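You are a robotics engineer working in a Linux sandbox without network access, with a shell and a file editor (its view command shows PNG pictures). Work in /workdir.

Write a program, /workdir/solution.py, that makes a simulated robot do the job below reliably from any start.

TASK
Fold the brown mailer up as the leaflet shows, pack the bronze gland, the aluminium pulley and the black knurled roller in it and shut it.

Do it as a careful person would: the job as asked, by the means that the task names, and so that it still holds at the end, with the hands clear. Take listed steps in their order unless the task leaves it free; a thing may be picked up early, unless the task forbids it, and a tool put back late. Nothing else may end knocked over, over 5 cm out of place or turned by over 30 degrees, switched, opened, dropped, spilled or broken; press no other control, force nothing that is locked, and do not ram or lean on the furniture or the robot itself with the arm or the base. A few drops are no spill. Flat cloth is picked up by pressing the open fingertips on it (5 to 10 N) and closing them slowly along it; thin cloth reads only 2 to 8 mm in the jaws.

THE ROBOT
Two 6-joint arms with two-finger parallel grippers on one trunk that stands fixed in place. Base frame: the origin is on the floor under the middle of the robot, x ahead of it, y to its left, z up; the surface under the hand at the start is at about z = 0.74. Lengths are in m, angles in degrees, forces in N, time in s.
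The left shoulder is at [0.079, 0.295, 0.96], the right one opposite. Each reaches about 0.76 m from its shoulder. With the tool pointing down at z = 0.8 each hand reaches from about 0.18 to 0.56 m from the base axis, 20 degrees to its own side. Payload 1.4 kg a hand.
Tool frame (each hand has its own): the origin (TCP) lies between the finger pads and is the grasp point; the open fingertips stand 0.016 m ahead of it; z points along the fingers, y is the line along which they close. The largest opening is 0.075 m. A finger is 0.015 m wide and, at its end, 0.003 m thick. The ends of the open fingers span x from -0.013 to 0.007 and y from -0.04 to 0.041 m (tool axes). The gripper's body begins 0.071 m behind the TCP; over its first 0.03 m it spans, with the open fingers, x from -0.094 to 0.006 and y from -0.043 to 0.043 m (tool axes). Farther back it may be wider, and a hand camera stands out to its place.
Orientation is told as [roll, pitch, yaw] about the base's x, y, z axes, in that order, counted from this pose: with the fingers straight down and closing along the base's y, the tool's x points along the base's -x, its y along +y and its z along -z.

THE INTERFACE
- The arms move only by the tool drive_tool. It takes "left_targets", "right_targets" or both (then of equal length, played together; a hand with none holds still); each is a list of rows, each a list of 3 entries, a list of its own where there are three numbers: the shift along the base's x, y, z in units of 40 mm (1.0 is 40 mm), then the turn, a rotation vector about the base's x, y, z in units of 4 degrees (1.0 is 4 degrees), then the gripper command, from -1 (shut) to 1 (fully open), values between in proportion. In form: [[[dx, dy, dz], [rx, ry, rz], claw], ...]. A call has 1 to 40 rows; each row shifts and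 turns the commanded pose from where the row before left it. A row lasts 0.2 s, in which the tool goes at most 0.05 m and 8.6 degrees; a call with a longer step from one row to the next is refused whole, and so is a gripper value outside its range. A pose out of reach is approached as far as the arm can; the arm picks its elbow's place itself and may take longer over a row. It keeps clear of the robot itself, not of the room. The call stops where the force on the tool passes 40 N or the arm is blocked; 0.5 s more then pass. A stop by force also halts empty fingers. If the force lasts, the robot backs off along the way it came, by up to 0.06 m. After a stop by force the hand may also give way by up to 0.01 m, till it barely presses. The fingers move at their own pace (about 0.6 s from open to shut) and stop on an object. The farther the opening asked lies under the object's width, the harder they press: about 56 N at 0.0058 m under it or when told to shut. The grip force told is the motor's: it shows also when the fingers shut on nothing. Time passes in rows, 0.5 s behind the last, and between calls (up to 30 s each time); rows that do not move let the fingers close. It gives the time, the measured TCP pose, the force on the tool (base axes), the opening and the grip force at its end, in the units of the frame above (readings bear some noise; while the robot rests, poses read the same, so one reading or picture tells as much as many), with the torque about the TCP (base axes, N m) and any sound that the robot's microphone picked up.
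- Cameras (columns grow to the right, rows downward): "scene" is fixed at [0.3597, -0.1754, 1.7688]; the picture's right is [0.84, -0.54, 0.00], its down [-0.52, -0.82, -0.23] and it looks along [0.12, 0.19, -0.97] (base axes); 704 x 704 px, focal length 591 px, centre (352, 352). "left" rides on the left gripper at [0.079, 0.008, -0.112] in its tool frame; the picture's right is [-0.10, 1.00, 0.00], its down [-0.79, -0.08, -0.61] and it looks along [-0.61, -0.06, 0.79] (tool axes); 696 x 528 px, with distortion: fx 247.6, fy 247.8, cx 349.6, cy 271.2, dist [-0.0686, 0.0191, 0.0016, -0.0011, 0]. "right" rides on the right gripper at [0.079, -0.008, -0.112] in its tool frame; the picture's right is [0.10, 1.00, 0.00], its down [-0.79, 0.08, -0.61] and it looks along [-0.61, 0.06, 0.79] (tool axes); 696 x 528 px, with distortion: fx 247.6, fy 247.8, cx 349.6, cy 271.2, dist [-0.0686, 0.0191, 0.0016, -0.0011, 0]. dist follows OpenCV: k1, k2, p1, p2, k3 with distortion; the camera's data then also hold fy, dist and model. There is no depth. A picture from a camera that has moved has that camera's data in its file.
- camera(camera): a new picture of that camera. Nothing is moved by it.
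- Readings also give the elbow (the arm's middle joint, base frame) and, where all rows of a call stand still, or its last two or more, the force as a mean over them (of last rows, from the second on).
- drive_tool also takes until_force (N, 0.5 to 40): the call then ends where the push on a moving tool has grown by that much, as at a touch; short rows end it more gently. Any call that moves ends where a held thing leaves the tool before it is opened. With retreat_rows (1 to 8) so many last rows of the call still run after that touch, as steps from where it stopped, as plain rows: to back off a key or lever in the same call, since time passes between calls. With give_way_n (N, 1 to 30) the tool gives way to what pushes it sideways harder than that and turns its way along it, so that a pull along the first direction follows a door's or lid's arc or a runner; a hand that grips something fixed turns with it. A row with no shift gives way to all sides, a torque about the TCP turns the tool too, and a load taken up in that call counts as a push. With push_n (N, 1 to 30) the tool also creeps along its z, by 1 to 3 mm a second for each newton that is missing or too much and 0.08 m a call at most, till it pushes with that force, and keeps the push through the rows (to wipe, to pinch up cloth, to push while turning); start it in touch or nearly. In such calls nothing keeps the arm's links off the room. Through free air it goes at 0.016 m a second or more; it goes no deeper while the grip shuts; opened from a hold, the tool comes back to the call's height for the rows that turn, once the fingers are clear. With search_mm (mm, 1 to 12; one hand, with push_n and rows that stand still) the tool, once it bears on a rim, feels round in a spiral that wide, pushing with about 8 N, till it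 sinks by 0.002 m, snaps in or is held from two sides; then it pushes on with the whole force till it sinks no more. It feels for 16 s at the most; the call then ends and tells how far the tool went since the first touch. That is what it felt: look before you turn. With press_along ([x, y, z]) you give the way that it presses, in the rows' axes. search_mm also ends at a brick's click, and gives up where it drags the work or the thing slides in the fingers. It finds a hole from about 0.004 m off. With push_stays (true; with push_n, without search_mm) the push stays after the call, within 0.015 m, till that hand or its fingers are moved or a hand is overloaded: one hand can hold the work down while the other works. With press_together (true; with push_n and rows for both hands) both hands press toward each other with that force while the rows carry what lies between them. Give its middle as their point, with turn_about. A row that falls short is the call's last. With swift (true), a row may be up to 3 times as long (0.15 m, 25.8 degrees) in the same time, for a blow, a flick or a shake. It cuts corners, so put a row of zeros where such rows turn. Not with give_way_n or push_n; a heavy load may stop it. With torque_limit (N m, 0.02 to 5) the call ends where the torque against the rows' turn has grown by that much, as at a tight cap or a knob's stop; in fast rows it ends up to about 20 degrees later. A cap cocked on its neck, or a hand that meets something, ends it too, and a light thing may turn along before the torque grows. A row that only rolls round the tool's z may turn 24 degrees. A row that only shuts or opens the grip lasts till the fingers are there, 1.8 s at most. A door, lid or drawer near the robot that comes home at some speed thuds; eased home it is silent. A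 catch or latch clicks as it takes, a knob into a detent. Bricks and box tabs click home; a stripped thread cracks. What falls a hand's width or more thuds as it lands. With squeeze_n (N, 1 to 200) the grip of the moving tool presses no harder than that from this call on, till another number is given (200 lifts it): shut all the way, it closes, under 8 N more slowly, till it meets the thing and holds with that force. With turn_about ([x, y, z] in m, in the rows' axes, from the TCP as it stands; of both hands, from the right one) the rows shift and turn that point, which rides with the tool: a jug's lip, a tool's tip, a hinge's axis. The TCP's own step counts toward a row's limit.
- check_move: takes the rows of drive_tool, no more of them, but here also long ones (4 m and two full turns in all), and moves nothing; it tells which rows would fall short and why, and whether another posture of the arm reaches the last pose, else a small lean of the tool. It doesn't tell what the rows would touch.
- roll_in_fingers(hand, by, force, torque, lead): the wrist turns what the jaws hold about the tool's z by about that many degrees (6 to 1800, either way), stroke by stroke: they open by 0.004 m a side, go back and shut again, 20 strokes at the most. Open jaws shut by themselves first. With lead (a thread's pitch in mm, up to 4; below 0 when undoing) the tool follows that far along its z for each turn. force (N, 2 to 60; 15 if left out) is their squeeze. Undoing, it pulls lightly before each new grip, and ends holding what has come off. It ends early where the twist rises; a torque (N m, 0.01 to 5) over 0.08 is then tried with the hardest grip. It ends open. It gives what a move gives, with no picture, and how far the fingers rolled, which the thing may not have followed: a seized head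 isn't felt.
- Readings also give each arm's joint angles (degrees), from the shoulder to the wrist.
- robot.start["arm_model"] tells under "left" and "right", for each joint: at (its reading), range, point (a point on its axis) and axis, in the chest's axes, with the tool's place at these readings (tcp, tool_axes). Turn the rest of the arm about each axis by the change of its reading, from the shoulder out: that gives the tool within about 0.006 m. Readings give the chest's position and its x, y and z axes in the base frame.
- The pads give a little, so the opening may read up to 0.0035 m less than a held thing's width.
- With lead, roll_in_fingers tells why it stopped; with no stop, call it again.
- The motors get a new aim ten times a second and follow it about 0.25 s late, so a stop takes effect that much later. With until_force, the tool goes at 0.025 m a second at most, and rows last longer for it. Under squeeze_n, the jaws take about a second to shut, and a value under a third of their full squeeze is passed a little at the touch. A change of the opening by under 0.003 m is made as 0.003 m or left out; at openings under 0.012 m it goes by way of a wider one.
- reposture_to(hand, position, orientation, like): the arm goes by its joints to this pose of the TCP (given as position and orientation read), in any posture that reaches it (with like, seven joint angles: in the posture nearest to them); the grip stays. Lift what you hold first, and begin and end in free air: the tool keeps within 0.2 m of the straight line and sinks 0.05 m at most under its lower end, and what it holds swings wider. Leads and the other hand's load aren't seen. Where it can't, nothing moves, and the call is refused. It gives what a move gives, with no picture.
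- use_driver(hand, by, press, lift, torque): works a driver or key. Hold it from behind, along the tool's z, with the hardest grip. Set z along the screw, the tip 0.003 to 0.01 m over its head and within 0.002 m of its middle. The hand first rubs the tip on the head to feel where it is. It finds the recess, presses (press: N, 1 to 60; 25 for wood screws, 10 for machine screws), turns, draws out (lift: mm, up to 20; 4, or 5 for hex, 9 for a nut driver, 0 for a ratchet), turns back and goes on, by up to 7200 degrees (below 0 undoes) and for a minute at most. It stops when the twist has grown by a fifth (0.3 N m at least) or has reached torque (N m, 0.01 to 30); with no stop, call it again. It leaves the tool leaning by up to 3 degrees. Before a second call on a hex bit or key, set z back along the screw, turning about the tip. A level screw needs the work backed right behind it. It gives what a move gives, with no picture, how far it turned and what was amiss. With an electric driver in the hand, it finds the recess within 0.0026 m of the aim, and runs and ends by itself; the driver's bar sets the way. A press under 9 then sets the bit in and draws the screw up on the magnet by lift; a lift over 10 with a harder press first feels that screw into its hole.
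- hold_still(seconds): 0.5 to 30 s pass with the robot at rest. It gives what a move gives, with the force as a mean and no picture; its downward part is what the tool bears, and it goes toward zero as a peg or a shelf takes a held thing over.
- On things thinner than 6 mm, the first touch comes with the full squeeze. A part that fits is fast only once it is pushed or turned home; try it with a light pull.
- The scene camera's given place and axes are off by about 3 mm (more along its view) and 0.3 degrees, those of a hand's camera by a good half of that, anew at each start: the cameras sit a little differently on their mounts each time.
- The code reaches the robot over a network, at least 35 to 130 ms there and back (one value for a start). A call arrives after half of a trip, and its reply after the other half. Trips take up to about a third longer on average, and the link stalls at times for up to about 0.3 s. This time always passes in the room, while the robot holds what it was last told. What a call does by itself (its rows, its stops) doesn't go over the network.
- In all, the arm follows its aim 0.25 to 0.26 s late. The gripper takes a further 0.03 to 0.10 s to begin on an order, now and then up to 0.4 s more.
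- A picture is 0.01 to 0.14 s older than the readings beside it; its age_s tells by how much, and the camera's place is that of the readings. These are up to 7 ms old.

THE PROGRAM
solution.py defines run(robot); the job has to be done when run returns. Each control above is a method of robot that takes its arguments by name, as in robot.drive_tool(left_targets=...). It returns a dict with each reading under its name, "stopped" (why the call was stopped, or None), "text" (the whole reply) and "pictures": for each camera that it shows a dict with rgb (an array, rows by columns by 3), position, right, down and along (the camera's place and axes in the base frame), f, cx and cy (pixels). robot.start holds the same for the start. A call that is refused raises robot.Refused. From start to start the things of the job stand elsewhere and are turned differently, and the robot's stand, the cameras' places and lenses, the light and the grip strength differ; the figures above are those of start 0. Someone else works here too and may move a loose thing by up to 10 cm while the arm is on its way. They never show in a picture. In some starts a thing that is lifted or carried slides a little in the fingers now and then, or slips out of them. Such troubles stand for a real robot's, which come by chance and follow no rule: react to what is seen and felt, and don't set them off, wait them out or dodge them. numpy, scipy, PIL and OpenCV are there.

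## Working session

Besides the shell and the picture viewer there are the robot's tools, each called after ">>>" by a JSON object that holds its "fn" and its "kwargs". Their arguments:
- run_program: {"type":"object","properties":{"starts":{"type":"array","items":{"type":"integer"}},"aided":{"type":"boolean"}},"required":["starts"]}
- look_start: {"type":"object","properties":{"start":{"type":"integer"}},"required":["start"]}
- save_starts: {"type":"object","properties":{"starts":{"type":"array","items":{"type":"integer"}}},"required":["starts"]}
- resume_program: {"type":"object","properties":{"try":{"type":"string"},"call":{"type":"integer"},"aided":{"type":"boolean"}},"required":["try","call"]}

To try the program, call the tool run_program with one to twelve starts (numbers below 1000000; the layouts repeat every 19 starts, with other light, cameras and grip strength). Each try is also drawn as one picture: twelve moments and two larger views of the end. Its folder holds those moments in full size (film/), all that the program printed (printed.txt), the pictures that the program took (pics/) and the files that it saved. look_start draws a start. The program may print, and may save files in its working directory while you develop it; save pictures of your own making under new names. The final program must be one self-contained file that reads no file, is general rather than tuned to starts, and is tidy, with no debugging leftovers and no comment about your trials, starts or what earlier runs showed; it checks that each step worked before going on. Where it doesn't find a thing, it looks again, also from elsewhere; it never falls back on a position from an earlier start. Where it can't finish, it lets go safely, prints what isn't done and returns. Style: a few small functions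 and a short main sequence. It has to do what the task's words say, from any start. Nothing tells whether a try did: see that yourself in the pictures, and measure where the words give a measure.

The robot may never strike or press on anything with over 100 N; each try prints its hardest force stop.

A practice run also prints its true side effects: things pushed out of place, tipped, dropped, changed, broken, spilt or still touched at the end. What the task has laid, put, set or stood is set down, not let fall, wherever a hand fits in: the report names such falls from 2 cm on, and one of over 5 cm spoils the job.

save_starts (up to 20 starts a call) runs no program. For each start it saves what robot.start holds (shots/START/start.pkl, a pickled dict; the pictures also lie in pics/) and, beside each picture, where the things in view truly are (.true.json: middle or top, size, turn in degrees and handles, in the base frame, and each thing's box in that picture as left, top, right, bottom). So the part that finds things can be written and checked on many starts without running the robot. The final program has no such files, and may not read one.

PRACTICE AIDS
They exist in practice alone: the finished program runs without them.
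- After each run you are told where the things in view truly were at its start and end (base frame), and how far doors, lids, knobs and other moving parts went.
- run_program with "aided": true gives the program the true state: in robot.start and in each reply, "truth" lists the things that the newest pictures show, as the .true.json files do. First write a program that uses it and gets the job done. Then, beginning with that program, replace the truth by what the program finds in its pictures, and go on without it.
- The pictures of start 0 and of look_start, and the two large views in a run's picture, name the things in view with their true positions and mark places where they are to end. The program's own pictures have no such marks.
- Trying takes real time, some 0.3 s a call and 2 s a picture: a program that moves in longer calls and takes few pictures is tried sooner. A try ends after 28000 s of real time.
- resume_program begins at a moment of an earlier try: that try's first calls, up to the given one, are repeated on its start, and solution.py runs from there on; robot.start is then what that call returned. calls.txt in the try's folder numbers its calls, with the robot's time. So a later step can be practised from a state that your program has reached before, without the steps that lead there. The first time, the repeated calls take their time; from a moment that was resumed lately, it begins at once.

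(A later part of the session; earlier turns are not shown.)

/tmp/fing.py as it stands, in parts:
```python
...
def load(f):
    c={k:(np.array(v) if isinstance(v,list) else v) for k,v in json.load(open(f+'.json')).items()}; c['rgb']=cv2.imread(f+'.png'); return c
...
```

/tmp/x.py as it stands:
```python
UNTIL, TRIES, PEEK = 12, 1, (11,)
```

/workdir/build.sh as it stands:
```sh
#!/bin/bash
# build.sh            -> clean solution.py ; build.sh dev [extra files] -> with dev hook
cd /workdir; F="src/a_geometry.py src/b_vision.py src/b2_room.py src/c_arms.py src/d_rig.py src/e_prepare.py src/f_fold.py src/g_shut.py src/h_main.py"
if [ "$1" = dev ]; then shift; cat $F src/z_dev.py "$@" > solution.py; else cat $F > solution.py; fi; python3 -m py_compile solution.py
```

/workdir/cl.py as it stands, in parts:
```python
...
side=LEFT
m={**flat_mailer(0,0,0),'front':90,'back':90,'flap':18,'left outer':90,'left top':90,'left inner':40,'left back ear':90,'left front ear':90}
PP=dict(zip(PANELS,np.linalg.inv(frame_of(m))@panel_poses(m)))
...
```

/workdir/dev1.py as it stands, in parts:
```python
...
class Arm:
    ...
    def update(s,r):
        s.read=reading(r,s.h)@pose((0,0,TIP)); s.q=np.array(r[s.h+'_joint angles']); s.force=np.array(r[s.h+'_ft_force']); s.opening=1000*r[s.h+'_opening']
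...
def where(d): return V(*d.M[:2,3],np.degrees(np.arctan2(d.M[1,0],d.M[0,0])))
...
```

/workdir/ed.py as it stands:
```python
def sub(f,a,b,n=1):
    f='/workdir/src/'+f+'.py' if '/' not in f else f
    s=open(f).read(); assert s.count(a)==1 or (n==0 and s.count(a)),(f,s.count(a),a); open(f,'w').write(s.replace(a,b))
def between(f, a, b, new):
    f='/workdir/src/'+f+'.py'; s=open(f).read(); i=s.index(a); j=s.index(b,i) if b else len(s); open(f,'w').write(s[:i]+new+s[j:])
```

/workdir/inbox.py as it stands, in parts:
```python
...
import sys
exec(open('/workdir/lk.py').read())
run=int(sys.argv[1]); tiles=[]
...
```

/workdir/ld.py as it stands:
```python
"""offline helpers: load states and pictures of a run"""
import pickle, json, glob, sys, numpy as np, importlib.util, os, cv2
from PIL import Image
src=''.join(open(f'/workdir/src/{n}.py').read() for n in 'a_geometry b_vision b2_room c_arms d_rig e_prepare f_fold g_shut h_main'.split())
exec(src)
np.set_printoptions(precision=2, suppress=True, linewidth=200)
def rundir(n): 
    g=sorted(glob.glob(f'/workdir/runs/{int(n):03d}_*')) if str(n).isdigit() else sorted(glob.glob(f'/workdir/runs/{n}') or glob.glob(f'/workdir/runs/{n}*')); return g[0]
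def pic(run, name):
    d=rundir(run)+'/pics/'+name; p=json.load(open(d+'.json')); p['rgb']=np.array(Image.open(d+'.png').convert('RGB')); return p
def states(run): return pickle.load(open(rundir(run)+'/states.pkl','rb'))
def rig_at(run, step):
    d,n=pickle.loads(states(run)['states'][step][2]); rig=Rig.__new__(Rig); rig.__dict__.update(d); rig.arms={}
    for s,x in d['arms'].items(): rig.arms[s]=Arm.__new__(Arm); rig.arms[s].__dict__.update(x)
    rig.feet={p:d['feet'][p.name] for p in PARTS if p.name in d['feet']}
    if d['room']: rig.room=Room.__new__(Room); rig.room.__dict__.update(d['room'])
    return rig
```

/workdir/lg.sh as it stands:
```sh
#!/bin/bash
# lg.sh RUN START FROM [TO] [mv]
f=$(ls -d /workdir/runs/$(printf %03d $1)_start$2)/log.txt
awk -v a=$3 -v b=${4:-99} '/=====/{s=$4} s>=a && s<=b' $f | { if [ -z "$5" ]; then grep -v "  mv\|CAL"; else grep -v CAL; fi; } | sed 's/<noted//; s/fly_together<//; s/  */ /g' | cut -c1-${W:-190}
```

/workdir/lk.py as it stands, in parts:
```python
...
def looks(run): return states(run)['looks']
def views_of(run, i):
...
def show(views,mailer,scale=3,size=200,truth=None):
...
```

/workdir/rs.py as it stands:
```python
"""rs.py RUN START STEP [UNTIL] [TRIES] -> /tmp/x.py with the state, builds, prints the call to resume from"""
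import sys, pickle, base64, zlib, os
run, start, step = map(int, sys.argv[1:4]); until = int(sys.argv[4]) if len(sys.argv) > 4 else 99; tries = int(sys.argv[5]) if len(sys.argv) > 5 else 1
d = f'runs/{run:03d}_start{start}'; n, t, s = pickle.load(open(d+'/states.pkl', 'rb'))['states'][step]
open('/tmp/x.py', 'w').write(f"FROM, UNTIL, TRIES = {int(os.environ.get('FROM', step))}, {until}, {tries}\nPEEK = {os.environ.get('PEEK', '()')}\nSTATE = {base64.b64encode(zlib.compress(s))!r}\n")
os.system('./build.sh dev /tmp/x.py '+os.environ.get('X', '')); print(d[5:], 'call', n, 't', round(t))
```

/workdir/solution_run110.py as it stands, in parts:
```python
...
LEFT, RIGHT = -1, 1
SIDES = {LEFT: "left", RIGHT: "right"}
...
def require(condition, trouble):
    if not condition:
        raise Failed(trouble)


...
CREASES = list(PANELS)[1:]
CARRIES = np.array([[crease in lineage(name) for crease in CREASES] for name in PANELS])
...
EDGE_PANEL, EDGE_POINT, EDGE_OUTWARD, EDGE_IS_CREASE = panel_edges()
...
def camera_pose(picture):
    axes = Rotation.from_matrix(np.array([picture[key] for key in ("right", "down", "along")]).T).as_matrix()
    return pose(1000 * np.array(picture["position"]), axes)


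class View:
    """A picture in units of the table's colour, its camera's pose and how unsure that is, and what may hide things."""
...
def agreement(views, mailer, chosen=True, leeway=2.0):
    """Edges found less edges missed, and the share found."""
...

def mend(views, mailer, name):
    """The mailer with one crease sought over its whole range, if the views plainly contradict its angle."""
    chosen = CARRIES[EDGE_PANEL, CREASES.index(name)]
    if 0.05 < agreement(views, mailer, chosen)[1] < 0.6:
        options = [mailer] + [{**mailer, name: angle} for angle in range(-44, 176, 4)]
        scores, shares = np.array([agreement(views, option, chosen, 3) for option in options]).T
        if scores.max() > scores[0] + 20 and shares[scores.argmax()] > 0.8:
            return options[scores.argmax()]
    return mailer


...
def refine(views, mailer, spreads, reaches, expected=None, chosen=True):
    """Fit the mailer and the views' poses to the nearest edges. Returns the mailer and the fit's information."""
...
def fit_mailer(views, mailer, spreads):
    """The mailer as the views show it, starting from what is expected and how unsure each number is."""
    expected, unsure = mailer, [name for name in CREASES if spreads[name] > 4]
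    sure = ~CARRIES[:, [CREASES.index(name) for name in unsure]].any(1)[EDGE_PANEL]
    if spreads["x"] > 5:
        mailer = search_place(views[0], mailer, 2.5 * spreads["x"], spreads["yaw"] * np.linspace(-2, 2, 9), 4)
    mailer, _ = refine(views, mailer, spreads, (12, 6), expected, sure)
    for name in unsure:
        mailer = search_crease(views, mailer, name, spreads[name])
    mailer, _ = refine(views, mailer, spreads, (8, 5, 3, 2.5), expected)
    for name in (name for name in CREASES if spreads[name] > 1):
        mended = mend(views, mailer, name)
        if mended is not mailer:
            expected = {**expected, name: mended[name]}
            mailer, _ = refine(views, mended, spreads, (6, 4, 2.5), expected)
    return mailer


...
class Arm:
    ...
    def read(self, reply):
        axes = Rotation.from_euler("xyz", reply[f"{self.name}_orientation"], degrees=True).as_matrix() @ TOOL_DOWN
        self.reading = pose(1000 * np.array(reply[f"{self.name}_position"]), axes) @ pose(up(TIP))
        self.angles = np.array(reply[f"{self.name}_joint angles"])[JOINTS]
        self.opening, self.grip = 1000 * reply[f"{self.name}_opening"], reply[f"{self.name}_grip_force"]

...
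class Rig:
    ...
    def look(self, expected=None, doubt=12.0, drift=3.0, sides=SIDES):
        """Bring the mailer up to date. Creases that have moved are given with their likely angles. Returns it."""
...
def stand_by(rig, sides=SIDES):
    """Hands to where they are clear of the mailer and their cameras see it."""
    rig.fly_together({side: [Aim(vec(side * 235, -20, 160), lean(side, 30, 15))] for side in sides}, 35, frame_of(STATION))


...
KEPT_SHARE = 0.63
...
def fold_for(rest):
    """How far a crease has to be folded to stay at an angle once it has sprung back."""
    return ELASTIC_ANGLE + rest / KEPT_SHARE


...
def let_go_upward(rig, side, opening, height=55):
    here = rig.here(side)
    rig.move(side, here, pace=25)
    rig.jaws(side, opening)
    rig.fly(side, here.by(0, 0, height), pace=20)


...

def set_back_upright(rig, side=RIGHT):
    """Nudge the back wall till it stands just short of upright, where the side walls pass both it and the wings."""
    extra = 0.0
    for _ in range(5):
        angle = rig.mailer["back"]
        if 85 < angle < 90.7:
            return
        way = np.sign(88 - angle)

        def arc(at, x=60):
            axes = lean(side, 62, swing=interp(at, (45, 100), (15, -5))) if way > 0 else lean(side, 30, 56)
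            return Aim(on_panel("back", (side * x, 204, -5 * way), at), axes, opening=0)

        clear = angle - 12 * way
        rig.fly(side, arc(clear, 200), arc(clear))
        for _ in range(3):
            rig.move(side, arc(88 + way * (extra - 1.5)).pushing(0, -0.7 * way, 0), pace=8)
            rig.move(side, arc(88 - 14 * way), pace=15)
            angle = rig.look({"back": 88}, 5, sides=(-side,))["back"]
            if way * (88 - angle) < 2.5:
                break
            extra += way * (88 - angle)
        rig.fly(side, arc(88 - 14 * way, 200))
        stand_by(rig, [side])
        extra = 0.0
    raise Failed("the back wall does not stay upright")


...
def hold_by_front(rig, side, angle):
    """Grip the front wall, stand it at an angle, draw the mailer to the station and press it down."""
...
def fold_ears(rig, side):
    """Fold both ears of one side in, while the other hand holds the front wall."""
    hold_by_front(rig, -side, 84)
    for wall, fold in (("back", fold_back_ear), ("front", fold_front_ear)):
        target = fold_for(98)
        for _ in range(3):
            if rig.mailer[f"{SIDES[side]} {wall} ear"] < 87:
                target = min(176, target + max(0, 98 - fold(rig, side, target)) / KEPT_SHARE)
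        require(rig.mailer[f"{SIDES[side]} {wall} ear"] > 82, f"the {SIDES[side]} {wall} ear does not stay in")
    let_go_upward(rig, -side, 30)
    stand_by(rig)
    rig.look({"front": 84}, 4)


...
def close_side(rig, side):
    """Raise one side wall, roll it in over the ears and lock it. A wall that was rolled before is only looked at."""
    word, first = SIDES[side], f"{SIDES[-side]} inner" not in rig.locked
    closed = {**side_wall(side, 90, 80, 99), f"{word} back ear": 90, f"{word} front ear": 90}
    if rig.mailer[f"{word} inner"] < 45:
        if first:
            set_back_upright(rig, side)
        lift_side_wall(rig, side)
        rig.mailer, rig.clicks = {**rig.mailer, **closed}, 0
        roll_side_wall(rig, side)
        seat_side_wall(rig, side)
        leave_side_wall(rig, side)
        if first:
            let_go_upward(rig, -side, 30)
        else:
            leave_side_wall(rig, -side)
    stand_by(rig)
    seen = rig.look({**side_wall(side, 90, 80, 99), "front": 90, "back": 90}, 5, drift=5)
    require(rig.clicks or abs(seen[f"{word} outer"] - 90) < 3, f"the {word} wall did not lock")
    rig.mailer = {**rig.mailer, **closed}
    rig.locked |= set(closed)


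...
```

```bash
cd /workdir && W=230 ./lg.sh 111 302 10 10 | tail -4; W=230 ./lg.sh 111 302 11 11 mv | head -48
```

```text
[208 t298] ===== 10 fold the back wall 
[211 t298] LOOK fold_back [379.9 -4.3 -90.8] [-1.1 8.7 0.2] sh0.91 F=80 B=43 Fl=15 
[228 t342] LOOK fold_back [378.8 -4.9 -90.8] [-2.2 9.1 0.2] sh0.93 F=65 B=99 Fl=16 lbe=-42 lw=-3 rbe=-41 
[228 t342] ===== 11 fold the left ears 
[232 t346] mv fly r [ 40. -81.5 79.7] e[0.7 0.1 2.1] || [381. -14. -91.] t0 F=67 B=99 Fl=16 rbe=-42
[236 t348] mv fly r [ 40. -71.5 39.7] e[-1.4 -1. 2.6] || [381. -14. -91.] t0 F=67 B=99 Fl=16 rbe=-42
[240 t349] mv fly r [ 40. -71.5 39.7] e[ 1.5 -0.2 -0.6] || [381. -14. -91.] t0 F=67 B=99 rbe=-42
[244 t350] mv fly r [ 40. -71.5 39.7] e[ 1.6 -0.4 -1.4] || [381. -14. -91.] t0 F=67 B=99 rbe=-42
[248 t352] mv fly r [ 40. -71.5 39.7] e[ 1. 0.3 -1.3] || [381. -14. -91.] t0 F=67 B=99 rbe=-42
[252 t355] jaws r 0 -> 2.5 31.6 || [380. -13. -91.] t0 F=72 B=98 rbe=-42
[256 t358] mv move<hold_by_front r [ 40. -58.4 43.3] e[ 3.1 -5.4 -4.7] F[ 0. 0. -14.] a[-1.1 -1.3 0. ] || [392. -9. -90.] t0 F=84 B=97 Fl=16 rbe=-42
[263 t360] LOOK hold_by_front<fold_ears [390.6 -1.2 -89.9] [-1.4 7.8 0.1] sh0.90 F=84 B=98 Fl=16 lbe=-42 lw=-4 rbe=-41 
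[267 t365] mv fly l [-116. 88. 13.] e[ 0.9 0.9 -0.6] || [392. -9. -90.] t0 F=84 B=97 lbe=-36 rbe=-42
[271 t367] mv move<sweep l [-129.5 76.5 12.5] e[ 1.5 -6.7 -3.5] F[-1.1 -1.7 0. ] a[-1.6 0.1 -0.1] || [392. -9. -90.] t0 F=84 B=96 lbe=-12
[275 t368] mv move<sweep l [-137.4 65.8 14.6] e[ 2.6 -3.7 -3.1] F[-0.3 -1. 0. ] a[-0.9 0.1 -0.2] || [392. -9. -90.] t0 F=84 B=96
[279 t369] mv move<sweep l [-139.3 52.7 15.6] e[ 2.5 0.1 -1.2] F[ 0. -0.5 0. ] a[ 0. 0. -0.2] || [392. -9. -90.] t0 F=84 B=96 lbe=9
[283 t371] mv move<sweep l [-136.3 39.6 15.6] e[1.9 1.6 1.1] F[ 0.2 -0.5 0. ] a[ 0.6 -0.1 -0.3] || [392. -9. -90.] t0 F=84 B=96 lbe=23
[287 t372] mv move<sweep l [-129.8 28. 15.4] e[-0.7 4.5 1.6] F[ 0.4 -0.5 0.2] a[ 1. -0.1 0. ] || [392. -9. -90.] t0 F=84 B=94 lbe=36
[291 t374] mv move<sweep l [-119.9 18.6 17.9] e[1. 0. 1.8] F[ 1. -0.7 0.4] a[ 0.2 -0.6 -0.1] || [392. -9. -90.] t0 F=84 B=93 lbe=59
[295 t375] mv move<sweep l [-107.8 13.7 22.1] e[ 0.9 -0.6 1.5] F[ 1. -0.3 0.3] a[-0.3 -0.6 -0.2] || [392. -9. -90.] t0 F=84 B=93 lbe=76
[299 t377] mv move<sweep l [-95.1 13.3 25.9] e[ 0.4 -0.4 0.3] F[0.7 0.1 0.2] a[ 0. -0.1 -0.2] || [392. -9. -90.] t0 F=84 B=92 lbe=93
[303 t378] mv move<sweep l [-82.9 17.4 28.9] e[-1.4 -1.1 -0.9] F[0.6 0.3 0.1] a[-0.3 0.1 0.1] || [392. -9. -90.] t0 F=84 B=89 lbe=110 rbe=-42
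[307 t380] mv move<sweep l [-72.4 25.4 30.9] e[-0.3 -0.7 -0.8] F[0.7 0.8 0. ] a[-0.1 -0.1 -0. ] || [392. -9. -90.] t0 F=84 B=81 lbe=132 rbe=-42
[311 t381] mv move<sweep l [-64.6 35.5 30.5] e[ 1.6 -0.8 -1.7] F[ 0.6 1. -0.2] a[ 0. 0.3 -0.3] || [392. -9. -90.] t0 F=84 B=81 lbe=155
[315 t383] mv move<sweep l [-60.8 46.3 29. ] e[ 0.4 -1.2 -1.5] F[ 0.3 1. -0.2] a[-0.2 0.3 -0.7] || [392. -9. -90.] t0 F=84 B=81 lbe=172 rbe=-42
[323 t394] mv fly l [-159.5 5.7 82.7] e[ 2.9 -3.2 -1.2] || [392. -9. -90.] t0 F=84 B=81 lbe=102 rbe=-42
[330 t395] LOOK fold_back_ear<fold_ears [389.5 -0.9 -89.8] [-2.5 8.1 0.2] sh0.91 F=84 B=81 Fl=16 lbe=103 lw=-4 rbe=-42 rfe=2(-1) 
[334 t401] mv fly l [-128.4 -75.8 30.3] e[1.6 2. 5.4] || [392. -9. -90.] t0 F=84 B=81 lbe=102 rbe=-42
[338 t402] mv move<sweep l [-132.8 -62.8 31.7] e[3.1 3.2 5. ] F[-0.2 1.5 0.2] a[ 1.2 -0.2 -0.5] || [392. -9. -90.] t0 F=84 B=81 lbe=102 lfe=12 rbe=-42
[342 t404] mv move<sweep l [-134.2 -48.3 30.5] e[ 6.7 -1.8 6.1] F[0.2 0.8 0.1] a[ 0.4 -1.1 -1. ] || [392. -9. -90.] t0 F=84 B=81 lbe=102 lfe=30 rbe=-42
[346 t405] mv move<sweep l [-130.6 -33.3 30. ] e[ 3.4 -4.2 3.1] F[0.4 0.6 0.1] a[-0.3 -0.7 -0.5] || [392. -9. -90.] t0 F=85 B=81 lbe=102 lfe=47 rbe=-42
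[350 t406] mv move<sweep l [-119.8 -22.4 32. ] e[ 0. -5.4 0.9] F[0.8 0.6 0.1] a[-0.8 -0.3 -0.1] || [392. -9. -90.] t0 F=85 B=81 lbe=102 lfe=62 rbe=-42
[354 t408] mv move<sweep l [-105.7 -16.4 34.3] e[3.2 2. 4.5] F[1.6 0.4 0. ] a[ 0.9 -0.7 -0.4] || [392. -9. -90.] t0 F=85 B=81 lbe=102 lfe=87 rbe=-42
[358 t410] mv move<sweep l [-90.7 -18.6 33. ] e[-1.4 -0.3 1.4] F[ 0.9 -0.1 -0. ] a[ 0.2 -0.2 -0.1] || [392. -9. -90.] t0 F=85 B=81 lbe=102 lfe=102 rbe=-42
[362 t411] mv move<sweep l [-77.3 -23. 33.8] e[-0.7 -2. 0.4] F[ 1. -0.5 -0.1] a[ 0. -0.3 -0.5] || [392. -9. -90.] t0 F=84 B=81 lbe=102 lfe=124 rbe=-42
[366 t412] mv move<sweep l [-65.6 -31. 33.9] e[-0.5 -4. -1.1] F[ 0.7 -0.8 -0.1] a[-0.9 0.1 -0.5] || [392. -9. -90.] t0 F=84 B=81 lbe=102 lfe=146 rbe=-42
[370 t414] mv move<sweep l [-57.2 -43. 33.8] e[-2.2 -0.6 -1.9] F[ 0.2 -0.5 -0.1] a[-0.3 0.6 0.1] || [392. -9. -90.] t0 F=84 B=81 lbe=102 lfe=162 rbe=-42
[378 t424] mv fly l [-110.5 -22.7 106.1] e[ 1.9 -3.7 -2.7] || [392. -9. -90.] t0 F=84 B=81 lbe=102 lfe=96 rbe=-42
[385 t425] LOOK fold_front_ear<fold_ears [389.2 -0.9 -89.9] [-2.8 8.1 0.1] sh0.91 F=83 B=81 Fl=16 lbe=102 lfe=95 lw=-3 rbe=-43 rfe=5(-1) 
[389 t428] mv move<let_go_upward r [ 42.4 -60.8 38.6] e[-4.2 2.7 2.8] || [393. -8. -90.] t0 F=85 B=81 lbe=102 lfe=96 rbe=-42
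[393 t430] jaws r 30 -> 29.7 0.2 || [393. -8. -90.] t0 F=83 B=81 lbe=102 lfe=96 rbe=-42
[397 t431] mv fly r [ 42.4 -60.8 93.6] e[-1.9 -1.2 -4.9] || [393. -8. -90.] t0 F=83 B=81 lbe=102 lfe=96
[401 t435] mv stand_by l [-235. -20. 160.] e[ 2.3 -1.6 0.4] r [235. -20. 160.] e[-2.2 0.5 -0.5] || [393. -8. -90.] t0 lbe=102 lfe=96
[408 t436] LOOK fold_ears [390.3 0.5 -89.9] [-2.7 8.5 0.1] sh0.94 F=82 B=81 Fl=16 lbe=102 lfe=96 lw=-3 rbe=-43 
```

```bash
cd /workdir && cat > /tmp/e1.py <<'E'
exec(open('/workdir/lk.py').read())
run='110_start302'
ref='111_start302'
L=[l for l in looks(ref) if l['n']==330][0]
m=dict(L['mailer']); print({k:round(v) for k,v in m.items()})
i=[l['n'] for l in looks(ref)].index(330)
rig,L,vs=views_of(ref,i)
views=[]
for v,name in zip(vs,('287_scene','288_left','289_right')):
    p=pic(run,name); cam=name.split('_')[1]
    corr=v.given@np.linalg.inv(v.reported)
    w=View(p,rig.tables[cam],corr@camera_pose(p),(1,0.05) if cam=='scene' else (5,1.5),v.hiding); w.rgb=p['rgb']; w.name=name; views.append(w)
exp={'left back ear':98,'back':82}
spreads={n:12 if n in exp else 2 for n in CREASES}
f=fit_mailer(views,{**m,**exp},{**spreads,'x':3,'y':3,'yaw':1.75})
print({k:round(v) for k,v in f.items()}, agreement(views,f))
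name='left back ear'; chosen=CARRIES[EDGE_PANEL,CREASES.index(name)]
print(agreement(views,f,chosen))
for a in range(-44,176,8): print(a,[np.round(agreement([v],{**f,name:a},chosen,3),2) for v in views], np.round(agreement(views,{**f,name:a},chosen,3),2))
show(views,f)
E
python3 /tmp/e1.py; sed -n 238,262p runs/110_start302/calls.txt | tr '\n' ';'
```

```text
{'x': 390, 'y': -1, 'yaw': -90, 'front': 84, 'back': 81, 'lid': 0, 'flap': 16, 'left outer': -1, 'left top': 1, 'left inner': 0, 'left back ear': 103, 'left front ear': 2, 'left wing': -4, 'right outer': -1, 'right top': 1, 'right inner': 1, 'right back ear': -42, 'right front ear': 2, 'right wing': 0}
{'x': 381, 'y': -9, 'yaw': -88, 'front': 85, 'back': 94, 'lid': -1, 'flap': 19, 'left outer': -3, 'left top': 0, 'left inner': 0, 'left back ear': 90, 'left front ear': 0, 'left wing': -6, 'right outer': -1, 'right top': 2, 'right inner': 1, 'right back ear': -42, 'right front ear': 2, 'right wing': -2} (np.float64(301.15564446067435), np.float64(0.7398368863962422))
(np.float64(12.747363594174383), np.float64(0.519877316448295))
-44 [array([-3.47,  0.23]), array([-5.32,  0.06]), array([0., 0.])] [-8.79  0.16]
-36 [array([-0.11,  0.38]), array([-6.32,  0.05]), array([0., 0.])] [-6.43  0.23]
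-28 [array([0.36, 0.4 ]), array([-7.05,  0.05]), array([0., 0.])] [-6.7   0.24]
-20 [array([-5.38,  0.18]), array([-7.1 ,  0.06]), array([-6.63,  0.2 ])] [-19.1    0.16]
-12 [array([-7.6 ,  0.17]), array([-7.12,  0.07]), array([-0.22,  0.37])] [-14.94   0.21]
-4 [array([-4.92,  0.25]), array([-7.47,  0.07]), array([1.56, 0.46])] [-10.82   0.25]
4 [array([7.63, 0.61]), array([-6.66,  0.14]), array([-0.36,  0.36])] [0.61 0.4 ]
12 [array([10.39,  0.69]), array([-4.03,  0.24]), array([0.12, 0.38])] [6.48 0.48]
20 [array([12.  ,  0.73]), array([-1.58,  0.33]), array([2.21, 0.53])] [12.64  0.56]
28 [array([16.92,  0.87]), array([6.99, 0.59]), array([4.71, 0.71])] [28.62  0.74]
36 [array([17.48,  0.89]), array([5.99, 0.52]), array([5.09, 0.76])] [28.56  0.7 ]
44 [array([20.4 ,  0.84]), array([13.72,  0.68]), array([5.03, 0.76])] [39.15  0.78]
52 [array([18.86,  0.81]), array([7.24, 0.55]), array([4.39, 0.73])] [30.49  0.7 ]
60 [array([11.69,  0.65]), array([1.72, 0.43]), array([4.45, 0.74])] [17.86  0.57]
68 [array([7.1 , 0.55]), array([-0.82,  0.37]), array([4.67, 0.76])] [10.94  0.5 ]
76 [array([8.79, 0.58]), array([2.13, 0.44]), array([3.5 , 0.71])] [14.41  0.54]
84 [array([12.11,  0.65]), array([3.95, 0.47]), array([3.33, 0.69])] [19.4   0.59]
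92 [array([8.94, 0.58]), array([2.2 , 0.44]), array([3.43, 0.68])] [14.58  0.54]
100 [array([7.98, 0.56]), array([2.23, 0.44]), array([3.11, 0.63])] [13.31  0.52]
108 [array([9.13, 0.58]), array([3.24, 0.46]), array([2.43, 0.54])] [14.79  0.53]
116 [array([8.68, 0.57]), array([3.04, 0.45]), array([0.98, 0.43])] [12.7   0.51]
124 [array([9.88, 0.6 ]), array([4.35, 0.48]), array([-0.04,  0.38])] [14.18  0.52]
132 [array([10.35,  0.61]), array([6.84, 0.53]), array([-1.01,  0.34])] [16.18  0.53]
140 [array([11.47,  0.63]), array([10.16,  0.6 ]), array([-1.96,  0.32])] [19.67  0.55]
148 [array([11.61,  0.63]), array([11.07,  0.61]), array([-0.15,  0.38])] [22.53  0.57]
156 [array([14.17,  0.69]), array([13.24,  0.66]), array([-0.59,  0.37])] [26.82  0.6 ]
164 [array([17.38,  0.76]), array([14.85,  0.69]), array([-1.26,  0.37])] [30.97  0.61]
172 [array([21.89,  0.86]), array([15.53,  0.7 ]), array([-3.6 ,  0.32])] [33.82  0.63]
238 356.0 s camera;239 356.1 s camera;240 356.3 s camera;241 360.4 s drive_tool;242 361.6 s drive_tool;243 362.5 s drive_tool;244 363.5 s drive_tool;245 364.6 s drive_tool;246 365.6 s drive_tool;247 366.7 s drive_tool;248 367.7 s drive_tool;249 368.8 s drive_tool;250 369.8 s drive_tool;251 370.9 s drive_tool;252 371.9 s drive_tool;253 372.9 s drive_tool;254 379.6 s hold_still;255 382.8 s drive_tool;256 384.3 s hold_still;257 384.4 s camera;258 384.6 s camera;259 384.7 s camera;260 389.4 s drive_tool;261 390.6 s drive_tool;262 391.4 s drive_tool;
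```

View /workdir/v/a.png

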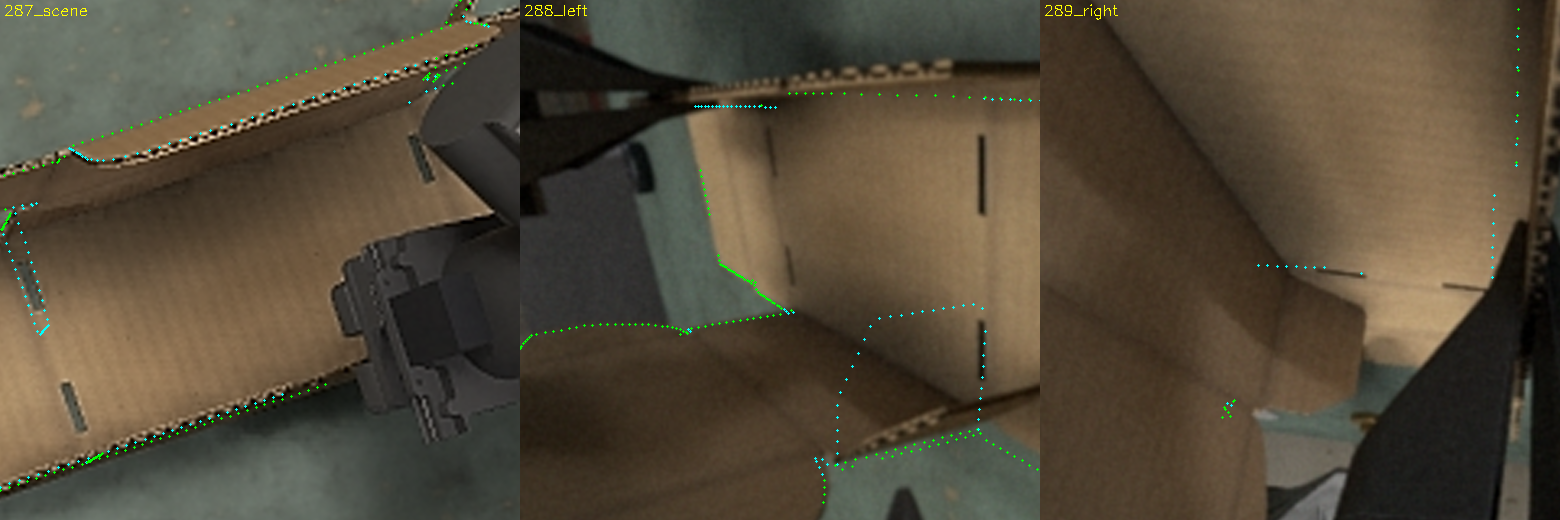

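```bash
cd /workdir; for d in runs/09[357]_* runs/106_* runs/111_*; do grep -h "LOOK fold_back<" $d/log.txt | tail -1 | grep -o " B=[0-9()]*" | tr '\n' ' '; done; echo; grep -h "LOOK fold_back_ear" runs/09[357]_*/log.txt runs/106_*/log.txt runs/111_*/log.txt | grep -o "[lr]be=[-0-9()]*" | grep -v "=-" | sort | uniq -c | sort -k2 | tr '\n' ' '
cat > /tmp/e2.py <<'E'
exec(open('/workdir/lk.py').read())
out=[]
dirs=[d for r in sys.argv[2:] for d in sorted(glob.glob(f'/workdir/runs/{r}_*'))]
for d in dirs:
    run=os.path.basename(d); st=states(run)
    for i,L in enumerate(st['looks']):
        k=max(k for k,(n,t,_) in st['states'].items() if n<=L['n'])
        if k<10 or k>14: continue
        try: rig,L,views=views_of(run,i)
        except Exception as e: print(run,i,e); continue
        m,tr=L['mailer'],L['truth']
        m2,_=refine(views,m,{},(6,4,2.5))
        for name in CREASES:
            if 'ear' not in name or name in rig.locked: continue
            chosen=CARRIES[EDGE_PANEL,CREASES.index(name)]
            own=agreement(views,m,chosen)
            A=list(range(-44,176,4))
            prof=np.array([agreement(views,{**m,name:a},chosen,3) for a in A]) if own[1]<0.75 else None
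            out.append(dict(run=run,i=i,step=k,name=name,now=m[name],truth=tr and tr.get(name),own=own,own3=agreement(views,m,chosen,3),prof=prof,args=L['args']))
    pickle.dump(out,open(sys.argv[1],'wb'))
E
(python3 /tmp/e2.py /tmp/e2a.pk 095 111 > /tmp/e2a.log 2>&1 &) ; timeout 560 python3 /tmp/e2.py /tmp/e2b.pk 106 097 | tail -5
```

```text
 B=96  B=96  B=98  B=92  B=97  B=99  B=95  B=97  B=91  B=96  B=92  B=91  B=94  B=99  B=91  B=91  B=98  B=92  B=97  B=99  B=97  B=99  B=98  B=94  B=95  B=91  B=100  B=97  B=98  B=99  B=98  B=97  B=94  B=93  B=98  B=97  B=92  B=99 
      2 lbe=100      15 lbe=101       1 lbe=101(99)      16 lbe=102       1 lbe=102(100)       1 lbe=102(101)      14 lbe=103       4 lbe=103(101)      12 lbe=103(102)       1 lbe=104       4 lbe=104(102)       1 lbe=105(100)       1 lbe=97       1 lbe=98       2 lbe=99       7 rbe=100       1 rbe=100(98)       8 rbe=101       4 rbe=102       1 rbe=102(100)       3 rbe=103       1 rbe=103(102)       1 rbe=96       1 rbe=97       3 rbe=98       8 rbe=99 
```

```bash
cd /workdir && sleep 20; cat /tmp/e2a.log; cat > /tmp/e3.py <<'E'
import pickle,numpy as np
D=pickle.load(open('/tmp/e2a.pk','rb'))+pickle.load(open('/tmp/e2b.pk','rb'))
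print(len(D), len({d['run'] for d in D}))
A=np.arange(-44,176,4)
S=[d for d in D if d['name'] in (d['args'][0][0] if d['args'][0] else {}) and d['step'] in (11,12)]
for n in sorted({d['name'] for d in S}):
    sh=np.array([d['own'][1] for d in S if d['name']==n]); print(n,len(sh),np.percentile(sh,[0,10,50,100]).round(2))
print('wrong', [(d['run'],d['i'],d['name'],round(d['now']),d['truth'],round(d['own'][1],2)) for d in D if d['truth'] is not None and abs(d['truth']-d['now'])>12][:30])
for d in D:
    if d['prof'] is not None and d['own'][1]>0.05:
        p=d['prof']; ok=A<=132; j=np.argmax(np.where(ok,p[:,0],-99))
        if p[j,0]>d['own3'][0]+8 and p[j,1]>0.62 and abs(A[j]-d['now'])>15: print(d['run'],d['i'],d['step'],d['name'],round(d['now']),d['truth'],np.round(d['own'],2),np.round(d['own3'],2),'->',A[j],p[j].round(2))
E
python3 /tmp/e3.py
```

```text
1958 30
left back ear 60 [0.7  0.78 0.94 0.98]
left front ear 30 [0.97 0.98 0.98 0.99]
right back ear 60 [0.7  0.79 0.92 0.97]
right front ear 30 [0.95 0.96 0.97 0.99]
wrong [('097_start38', 31, 'left front ear', 168, 89.5, np.float64(0.95)), ('097_start38', 32, 'left front ear', 171, 89.5, np.float64(0.92)), ('097_start38', 33, 'left front ear', 176, 89.4, np.float64(0.84)), ('097_start38', 34, 'left front ear', 181, 89.4, np.float64(0.66)), ('097_start38', 35, 'left front ear', 181, 95.2, np.float64(0.83)), ('097_start38', 36, 'left front ear', 182, 95.1, np.float64(0.7)), ('097_start38', 37, 'left front ear', 182, 95.1, np.float64(0.66))]
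095_start13 17 11 right back ear -35 -35.2 [6.89 0.65] [6.89 0.65] -> -20 [15.96  0.79]
106_start215 17 11 right back ear -39 None [1.27 0.51] [1.51 0.54] -> -20 [16.8   0.78]
106_start215 18 11 right back ear -40 -40.9 [2.02 0.6 ] [2.02 0.6 ] -> -20 [10.66  0.83]
097_start22 16 11 right back ear -37 -37.8 [3.75 0.5 ] [4.52 0.52] -> -20 [16.87  0.76]
097_start25 18 11 right back ear -40 None [5.4  0.65] [6.1  0.68] -> -20 [16.77  0.7 ]
097_start26 16 11 left back ear -38 None [19.65  0.74] [19.65  0.74] -> -20 [27.99  0.77]
097_start26 16 11 right back ear -38 -38.6 [6.99 0.6 ] [6.99 0.6 ] -> -16 [16.99  0.73]
097_start38 17 11 right back ear -36 -37.0 [2.94 0.57] [2.97 0.57] -> -20 [15.67  0.65]
097_start38 18 11 right back ear -37 -37.0 [4.13 0.63] [5.04 0.69] -> -20 [13.64  0.71]
097_start38 36 14 left front ear 182 95.1 [11.6  0.7] [12.08  0.72] -> 8 [28.45  0.8 ]
```

```bash
cd /workdir && cat > /tmp/e4.py <<'E'
exec(open('/workdir/lk.py').read())
dirs=[d for r in sys.argv[1:] for d in sorted(glob.glob(f'/workdir/runs/{r}_*'))]
A=np.arange(-44,133,4); low={}
for d in dirs:
    run=os.path.basename(d); st=states(run)
    for i,L in enumerate(st['looks']):
        a=L['args'][0]
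        if not a or not a[0] or (len(a)>1 and a[1]<=4): continue
        k=max(k for k,(n,t,_) in st['states'].items() if n<=L['n'])
        try: rig,L,views=views_of(run,i)
        except Exception as e: print(run,i,e); continue
        m,tr=L['mailer'],L['truth']
        m2,_=refine(views,m,{},(6,4,2.5))
        for name in a[0]:
            if name in rig.locked: continue
            chosen=CARRIES[EDGE_PANEL,CREASES.index(name)]
            own=agreement(views,m,chosen); low.setdefault((k,name),[]).append(own[1])
            if 0.05<own[1]<0.65:
                o3=agreement(views,m,chosen,3)
                p=np.array([agreement(views,{**m,name:x},chosen,3) for x in A]); j=p[:,0].argmax()
                if p[j,0]>o3[0]+8 and p[j,1]>0.65: print(run,i,k,name,round(m[name]),tr and tr.get(name),np.round(own,2),np.round(o3,2),'->',A[j],p[j].round(2),flush=True)
for k,v in sorted(low.items()): print(k,len(v),np.percentile(v,[0,10,50]).round(2))
E
(python3 /tmp/e4.py 095 111 > /tmp/e4a.log 2>&1 &) ; timeout 570 python3 /tmp/e4.py 106 097; grep -v "^(" /tmp/e4a.log
```

```text
097_start38 33 14 left outer 23 50.1 [25.85  0.55] [27.61  0.56] -> 72 [51.54  0.69]
097_start38 36 14 left outer 23 48.7 [23.81  0.53] [24.44  0.53] -> 76 [56.09  0.69]
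(7, 'flap') 18 [0.96 0.98 0.99]
(8, 'back') 18 [0.73 0.8  0.84]
(8, 'flap') 18 [0.55 0.71 0.79]
(8, 'front') 36 [0.78 0.83 0.92]
(8, 'left front ear') 18 [0.67 0.71 0.86]
(8, 'lid') 18 [0.67 0.77 0.84]
(8, 'right front ear') 18 [0.   0.   0.87]
(9, 'front') 6 [0.87 0.88 0.9 ]
(10, 'front') 18 [0.83 0.86 0.9 ]
(11, 'back') 36 [0.78 0.82 0.86]
(11, 'flap') 18 [0.69 0.72 0.81]
(11, 'front') 18 [0.88 0.9  0.95]
(11, 'left back ear') 36 [0.7  0.8  0.94]
(11, 'left front ear') 18 [0.97 0.98 0.98]
(11, 'right back ear') 18 [0.7  0.74 0.9 ]
(12, 'back') 18 [0.79 0.85 0.88]
(12, 'right back ear') 18 [0.8  0.92 0.94]
(12, 'right front ear') 18 [0.95 0.95 0.97]
(13, 'back') 18 [0.76 0.87 0.91]
(13, 'right inner') 36 [0.75 0.82 0.89]
(13, 'right outer') 36 [0.72 0.89 0.93]
(13, 'right top') 36 [0.77 0.82 0.89]
(14, 'back') 19 [0.78 0.81 0.85]
(14, 'front') 19 [0.9  0.93 0.97]
(14, 'left inner') 41 [0.36 0.72 0.86]
(14, 'left outer') 41 [0.49 0.77 0.86]
(14, 'left top') 41 [0.42 0.71 0.85]
(15, 'back') 17 [0.74 0.76 0.8 ]
(15, 'front') 17 [0.89 0.9  0.96]
(18, 'flap') 17 [0.86 0.9  0.94]
(19, 'flap') 17 [0.76 0.81 0.92]
(19, 'lid') 34 [0.74 0.82 0.95]
095_start11 43 19 flap 121 106.5 [26.86  0.64] [30.57  0.67] -> 116 [91.99  0.91]
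095_start14 15 11 flap 18 None [56.93  0.65] [57.08  0.65] -> 24 [74.17  0.72]
095_start8 14 11 flap 17 None [55.32  0.64] [55.87  0.64] -> 20 [74.96  0.73]
```

```bash
cd /workdir && python3 - <<'E'
from ed import *
sub('b_vision','''def mend(views, mailer, name):
    """The mailer with one crease sought over its whole range, if the views plainly contradict its angle."""
    chosen = CARRIES[EDGE_PANEL, CREASES.index(name)]
    if 0.05 < agreement(views, mailer, chosen)[1] < 0.6:
        options = [mailer] + [{**mailer, name: angle} for angle in range(-44, 176, 4)]
        scores, shares = np.array([agreement(views, option, chosen, 3) for option in options]).T
        if scores.max() > scores[0] + 20 and shares[scores.argmax()] > 0.8:
''','''def mend(views, mailer, name, just_moved):
    """The mailer with one crease sought over its whole range, if the views plainly contradict its angle."""
    chosen = CARRIES[EDGE_PANEL, CREASES.index(name)]
    doubtful, least_gain, least_share = (0.65, 12, 0.68) if just_moved else (0.6, 20, 0.8)
    if 0.05 < agreement(views, mailer, chosen)[1] < doubtful:
        options = [mailer] + [{**mailer, name: angle} for angle in range(-44, 133, 4)]
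        scores, shares = np.array([agreement(views, option, chosen, 3) for option in options]).T
        if scores.max() > scores[0] + least_gain and shares[scores.argmax()] > least_share:
''')
sub('b_vision','mended = mend(views, mailer, name)','mended = mend(views, mailer, name, name in unsure)')
sub('f_fold','''def set_back_upright(rig, side=RIGHT):
    """Nudge the back wall till it stands just short of upright, where the side walls pass both it and the wings."""
''','''def set_back_upright(rig, side, least, most):
    """Nudge the back wall toward just short of upright, till its angle is within bounds."""
''')
sub('f_fold','if 85 < angle < 90.7:','if least < angle < most:')
sub('f_fold','''            set_back_upright(rig, side)
''','''            set_back_upright(rig, side, 85, 90.7)
''')
sub('f_fold','''    """Fold both ears of one side in, while the other hand holds the front wall."""
    hold_by_front(rig, -side, 84)
    for wall, fold in (("back", fold_back_ear), ("front", fold_front_ear)):
        target = fold_for(98)
        for _ in range(3):
            if rig.mailer[f"{SIDES[side]} {wall} ear"] < 87:
                target = min(176, target + max(0, 98 - fold(rig, side, target)) / KEPT_SHARE)
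        require(rig.mailer[f"{SIDES[side]} {wall} ear"] > 82, f"the {SIDES[side]} {wall} ear does not stay in")
    let_go_upward(rig, -side, 30)
    stand_by(rig)
    rig.look({"front": 84}, 4)
''','''    """Fold both ears of one side in, while the other hand holds the front wall. Ears drag on a wall that leans in."""
    folds = {f"{SIDES[side]} back ear": fold_back_ear, f"{SIDES[side]} front ear": fold_front_ear}
    set_back_upright(rig, -side, 55, 95)
    hold_by_front(rig, -side, 84)
    for name, fold in folds.items():
        target = fold_for(98)
        for _ in range(3):
            if rig.mailer[name] < 87:
                target = min(176, target + max(0, 98 - fold(rig, side, target)) / KEPT_SHARE)
    let_go_upward(rig, -side, 30)
    stand_by(rig)
    seen = rig.look({"front": 84, **{name: rig.mailer[name] for name in folds}}, 5)
    require(min(seen[name] for name in folds) > 82, f"the {SIDES[side]} ears do not stay in")
''')
E
cat > /tmp/e1.py <<'E'
exec(open('/workdir/lk.py').read())
run='110_start302'; ref='111_start302'
for n,names,exp,sp in ((330,('287_scene','288_left','289_right'),{'left back ear':98,'back':82},12),(408,('312_scene','313_left','314_right'),{'left back ear':90,'left front ear':96,'front':84},5)):
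    i=[l['n'] for l in looks(ref)].index(n)
    rig,L,vs=views_of(ref,i); m=dict(L['mailer'])
    if n==408: m.update(x=381,y=-9,yaw=-88,back=94)
    views=[]
    for v,name in zip(vs,names):
        p=pic(run,name); cam=name.split('_')[1]
        corr=v.given@np.linalg.inv(v.reported)
        w=View(p,rig.tables[cam],corr@camera_pose(p),(1,0.05) if cam=='scene' else (5,1.5),v.hiding); w.rgb=p['rgb']; w.name=name; views.append(w)
    spreads={n:sp if n in exp else 2 for n in CREASES}
    f=fit_mailer(views,{**m,**exp},{**spreads,'x':3,'y':3,'yaw':1.75})
    print({k:round(v) for k,v in f.items() if abs(v)>5}, agreement(views,f))
E
python3 /tmp/e1.py; grep -h -B1 "LOOK set_back" runs/{095,097,106}*/log.txt | grep -c LOOK; PEEK="(11,)" python3 rs.py 111 302 11 12 2
```

```text
{'x': 380, 'y': -9, 'yaw': -87, 'front': 86, 'back': 93, 'flap': 18, 'left back ear': 36, 'left wing': -6, 'right back ear': -42} (np.float64(408.16072401888664), np.float64(0.8746923446087156))
{'x': 379, 'y': -11, 'yaw': -89, 'front': 83, 'back': 93, 'flap': 18, 'left back ear': 34, 'left front ear': 95, 'left wing': -7, 'right back ear': -43} (np.float64(809.066063132137), np.float64(0.9264753015183184))
30
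111_start302 call 228 t 342
```

>>> {"fn": "resume_program", "kwargs": {"try": "111_start302", "call": 228, "aided": true}}

```text
start 302: the program ran to its end; ended at 524 s after 251 calls; force stops 0; side effects: none; picture: runs/112_start302/film.png
truly, at the start (base frame, m): brown mailer middle [0.396, 0.111, 0.741], turned -131.0 degrees; bronze gland middle [0.441, 0.463, 0.748], turned 0.0 degrees; brown mailer inside top [0.399, 0.109, 0.743], turned -131.0 degrees; aluminium pulley middle [0.311, 0.43, 0.748], turned -69.0 degrees; black knurled roller middle [0.507, -0.155, 0.748], turned -138.0 degrees; brown mailer right wall top middle [0.286, -0.016, 0.741], turned to 0.0 degrees (shut 90.0, open 0.0); brown mailer right outer wall middle [0.31, 0.012, 0.741], turned to -0.0 degrees (shut 90.0, open 0.0); brown mailer right inner wall middle [0.263, -0.043, 0.741], turned to 0.0 degrees (shut 90.0, open 0.0); brown mailer right front ear middle [0.254, 0.078, 0.741], turned to -0.0 degrees (shut 90.0, open 0.0); brown mailer right back ear middle [0.383, -0.035, 0.741], turned to 0.0 degrees (shut 90.0, open 0.0); brown mailer front wall middle [0.331, 0.168, 0.741], turned to 0.0 degrees (shut 90.0, open 0.0); brown mailer back wall middle [0.462, 0.054, 0.741], turned to -0.0 degrees (shut 90.0, open 0.0); brown mailer right lid wing middle [0.454, -0.086, 0.741], turned to 0.0 degrees (shut 90.0, open 0.0); brown mailer left front ear middle [0.409, 0.257, 0.741], turned to -0.0 degrees (shut 90.0, open 0.0); brown mailer lid middle [0.527, -0.002, 0.741], turned to -0.0 degrees (shut 90.0, open 0.0); brown mailer left outer wall middle [0.482, 0.211, 0.741], turned to -0.0 degrees (shut 90.0, open 0.0)
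truly, at the end (base frame, m): brown mailer middle [0.392, -0.009, 0.741], turned -91.0 degrees; bronze gland middle [0.441, 0.463, 0.748], turned 0.0 degrees; brown mailer inside top [0.396, -0.009, 0.743], turned -91.0 degrees; aluminium pulley middle [0.562, 0.428, 0.748], turned -63.0 degrees; black knurled roller middle [0.387, -0.445, 0.748], turned 180.0 degrees; brown mailer left inner wall middle [0.394, 0.195, 0.742], turned to -0.3 degrees (shut 90.0, open 0.0); brown mailer right lid wing middle [0.477, -0.121, 0.855], turned to -0.0 degrees (shut 90.0, open 0.0); brown mailer right inner wall middle [0.389, -0.212, 0.742], turned to 0.2 degrees (shut 90.0, open 0.0); brown mailer left lid wing middle [0.481, 0.102, 0.855], turned to -2.7 degrees (shut 90.0, open 0.0); brown mailer left wall top middle [0.394, 0.159, 0.742], turned to -0.2 degrees (shut 90.0, open 0.0); brown mailer right wall top middle [0.39, -0.177, 0.742], turned to -0.3 degrees (shut 90.0, open 0.0); brown mailer left front ear middle [0.359, 0.084, 0.776], turned to 96.0 degrees (shut 90.0, open 0.0); brown mailer left outer wall middle [0.393, 0.123, 0.742], turned to 0.4 degrees (shut 90.0, open 0.0); brown mailer right front ear middle [0.357, -0.101, 0.776], turned to 95.1 degrees (shut 90.0, open 0.0); brown mailer right outer wall middle [0.39, -0.14, 0.742], turned to 0.1 degrees (shut 90.0, open 0.0); brown mailer right back ear middle [0.431, -0.1, 0.778], turned to 99.0 degrees (shut 90.0, open 0.0)
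truly, parts that move: brown mailer right wall top turns from 90 (shut) to 0 (open) degrees: 0 at the start, -0.3 to 0.1 on the way, -0.3 at the end; brown mailer right outer wall turns from 90 (shut) to 0 (open) degrees: -0 at the start, -0 to 0.2 on the way, 0.1 at the end; brown mailer right inner wall turns from 90 (shut) to 0 (open) degrees: 0 at the start, 0 to 0.3 on the way, 0.2 at the end; brown mailer right front ear turns from 90 (shut) to 0 (open) degrees: -0 at the start, -10.8 to 161.2 on the way, 95.1 at the end; brown mailer right back ear turns from 90 (shut) to 0 (open) degrees: 0 at the start, -74.6 to 167.8 on the way, 99 at the end; brown mailer front wall turns from 90 (shut) to 0 (open) degrees: 0 at the start, 0 to 140.2 on the way, 83.5 at the end; brown mailer back wall turns from 90 (shut) to 0 (open) degrees: -0 at the start, -0 to 161.3 on the way, 73.9 at the end; brown mailer right lid wing turns from 90 (shut) to 0 (open) degrees: 0 at the start, 0 to 0 on the way, -0 at the end
ALL DONE
t 524
```

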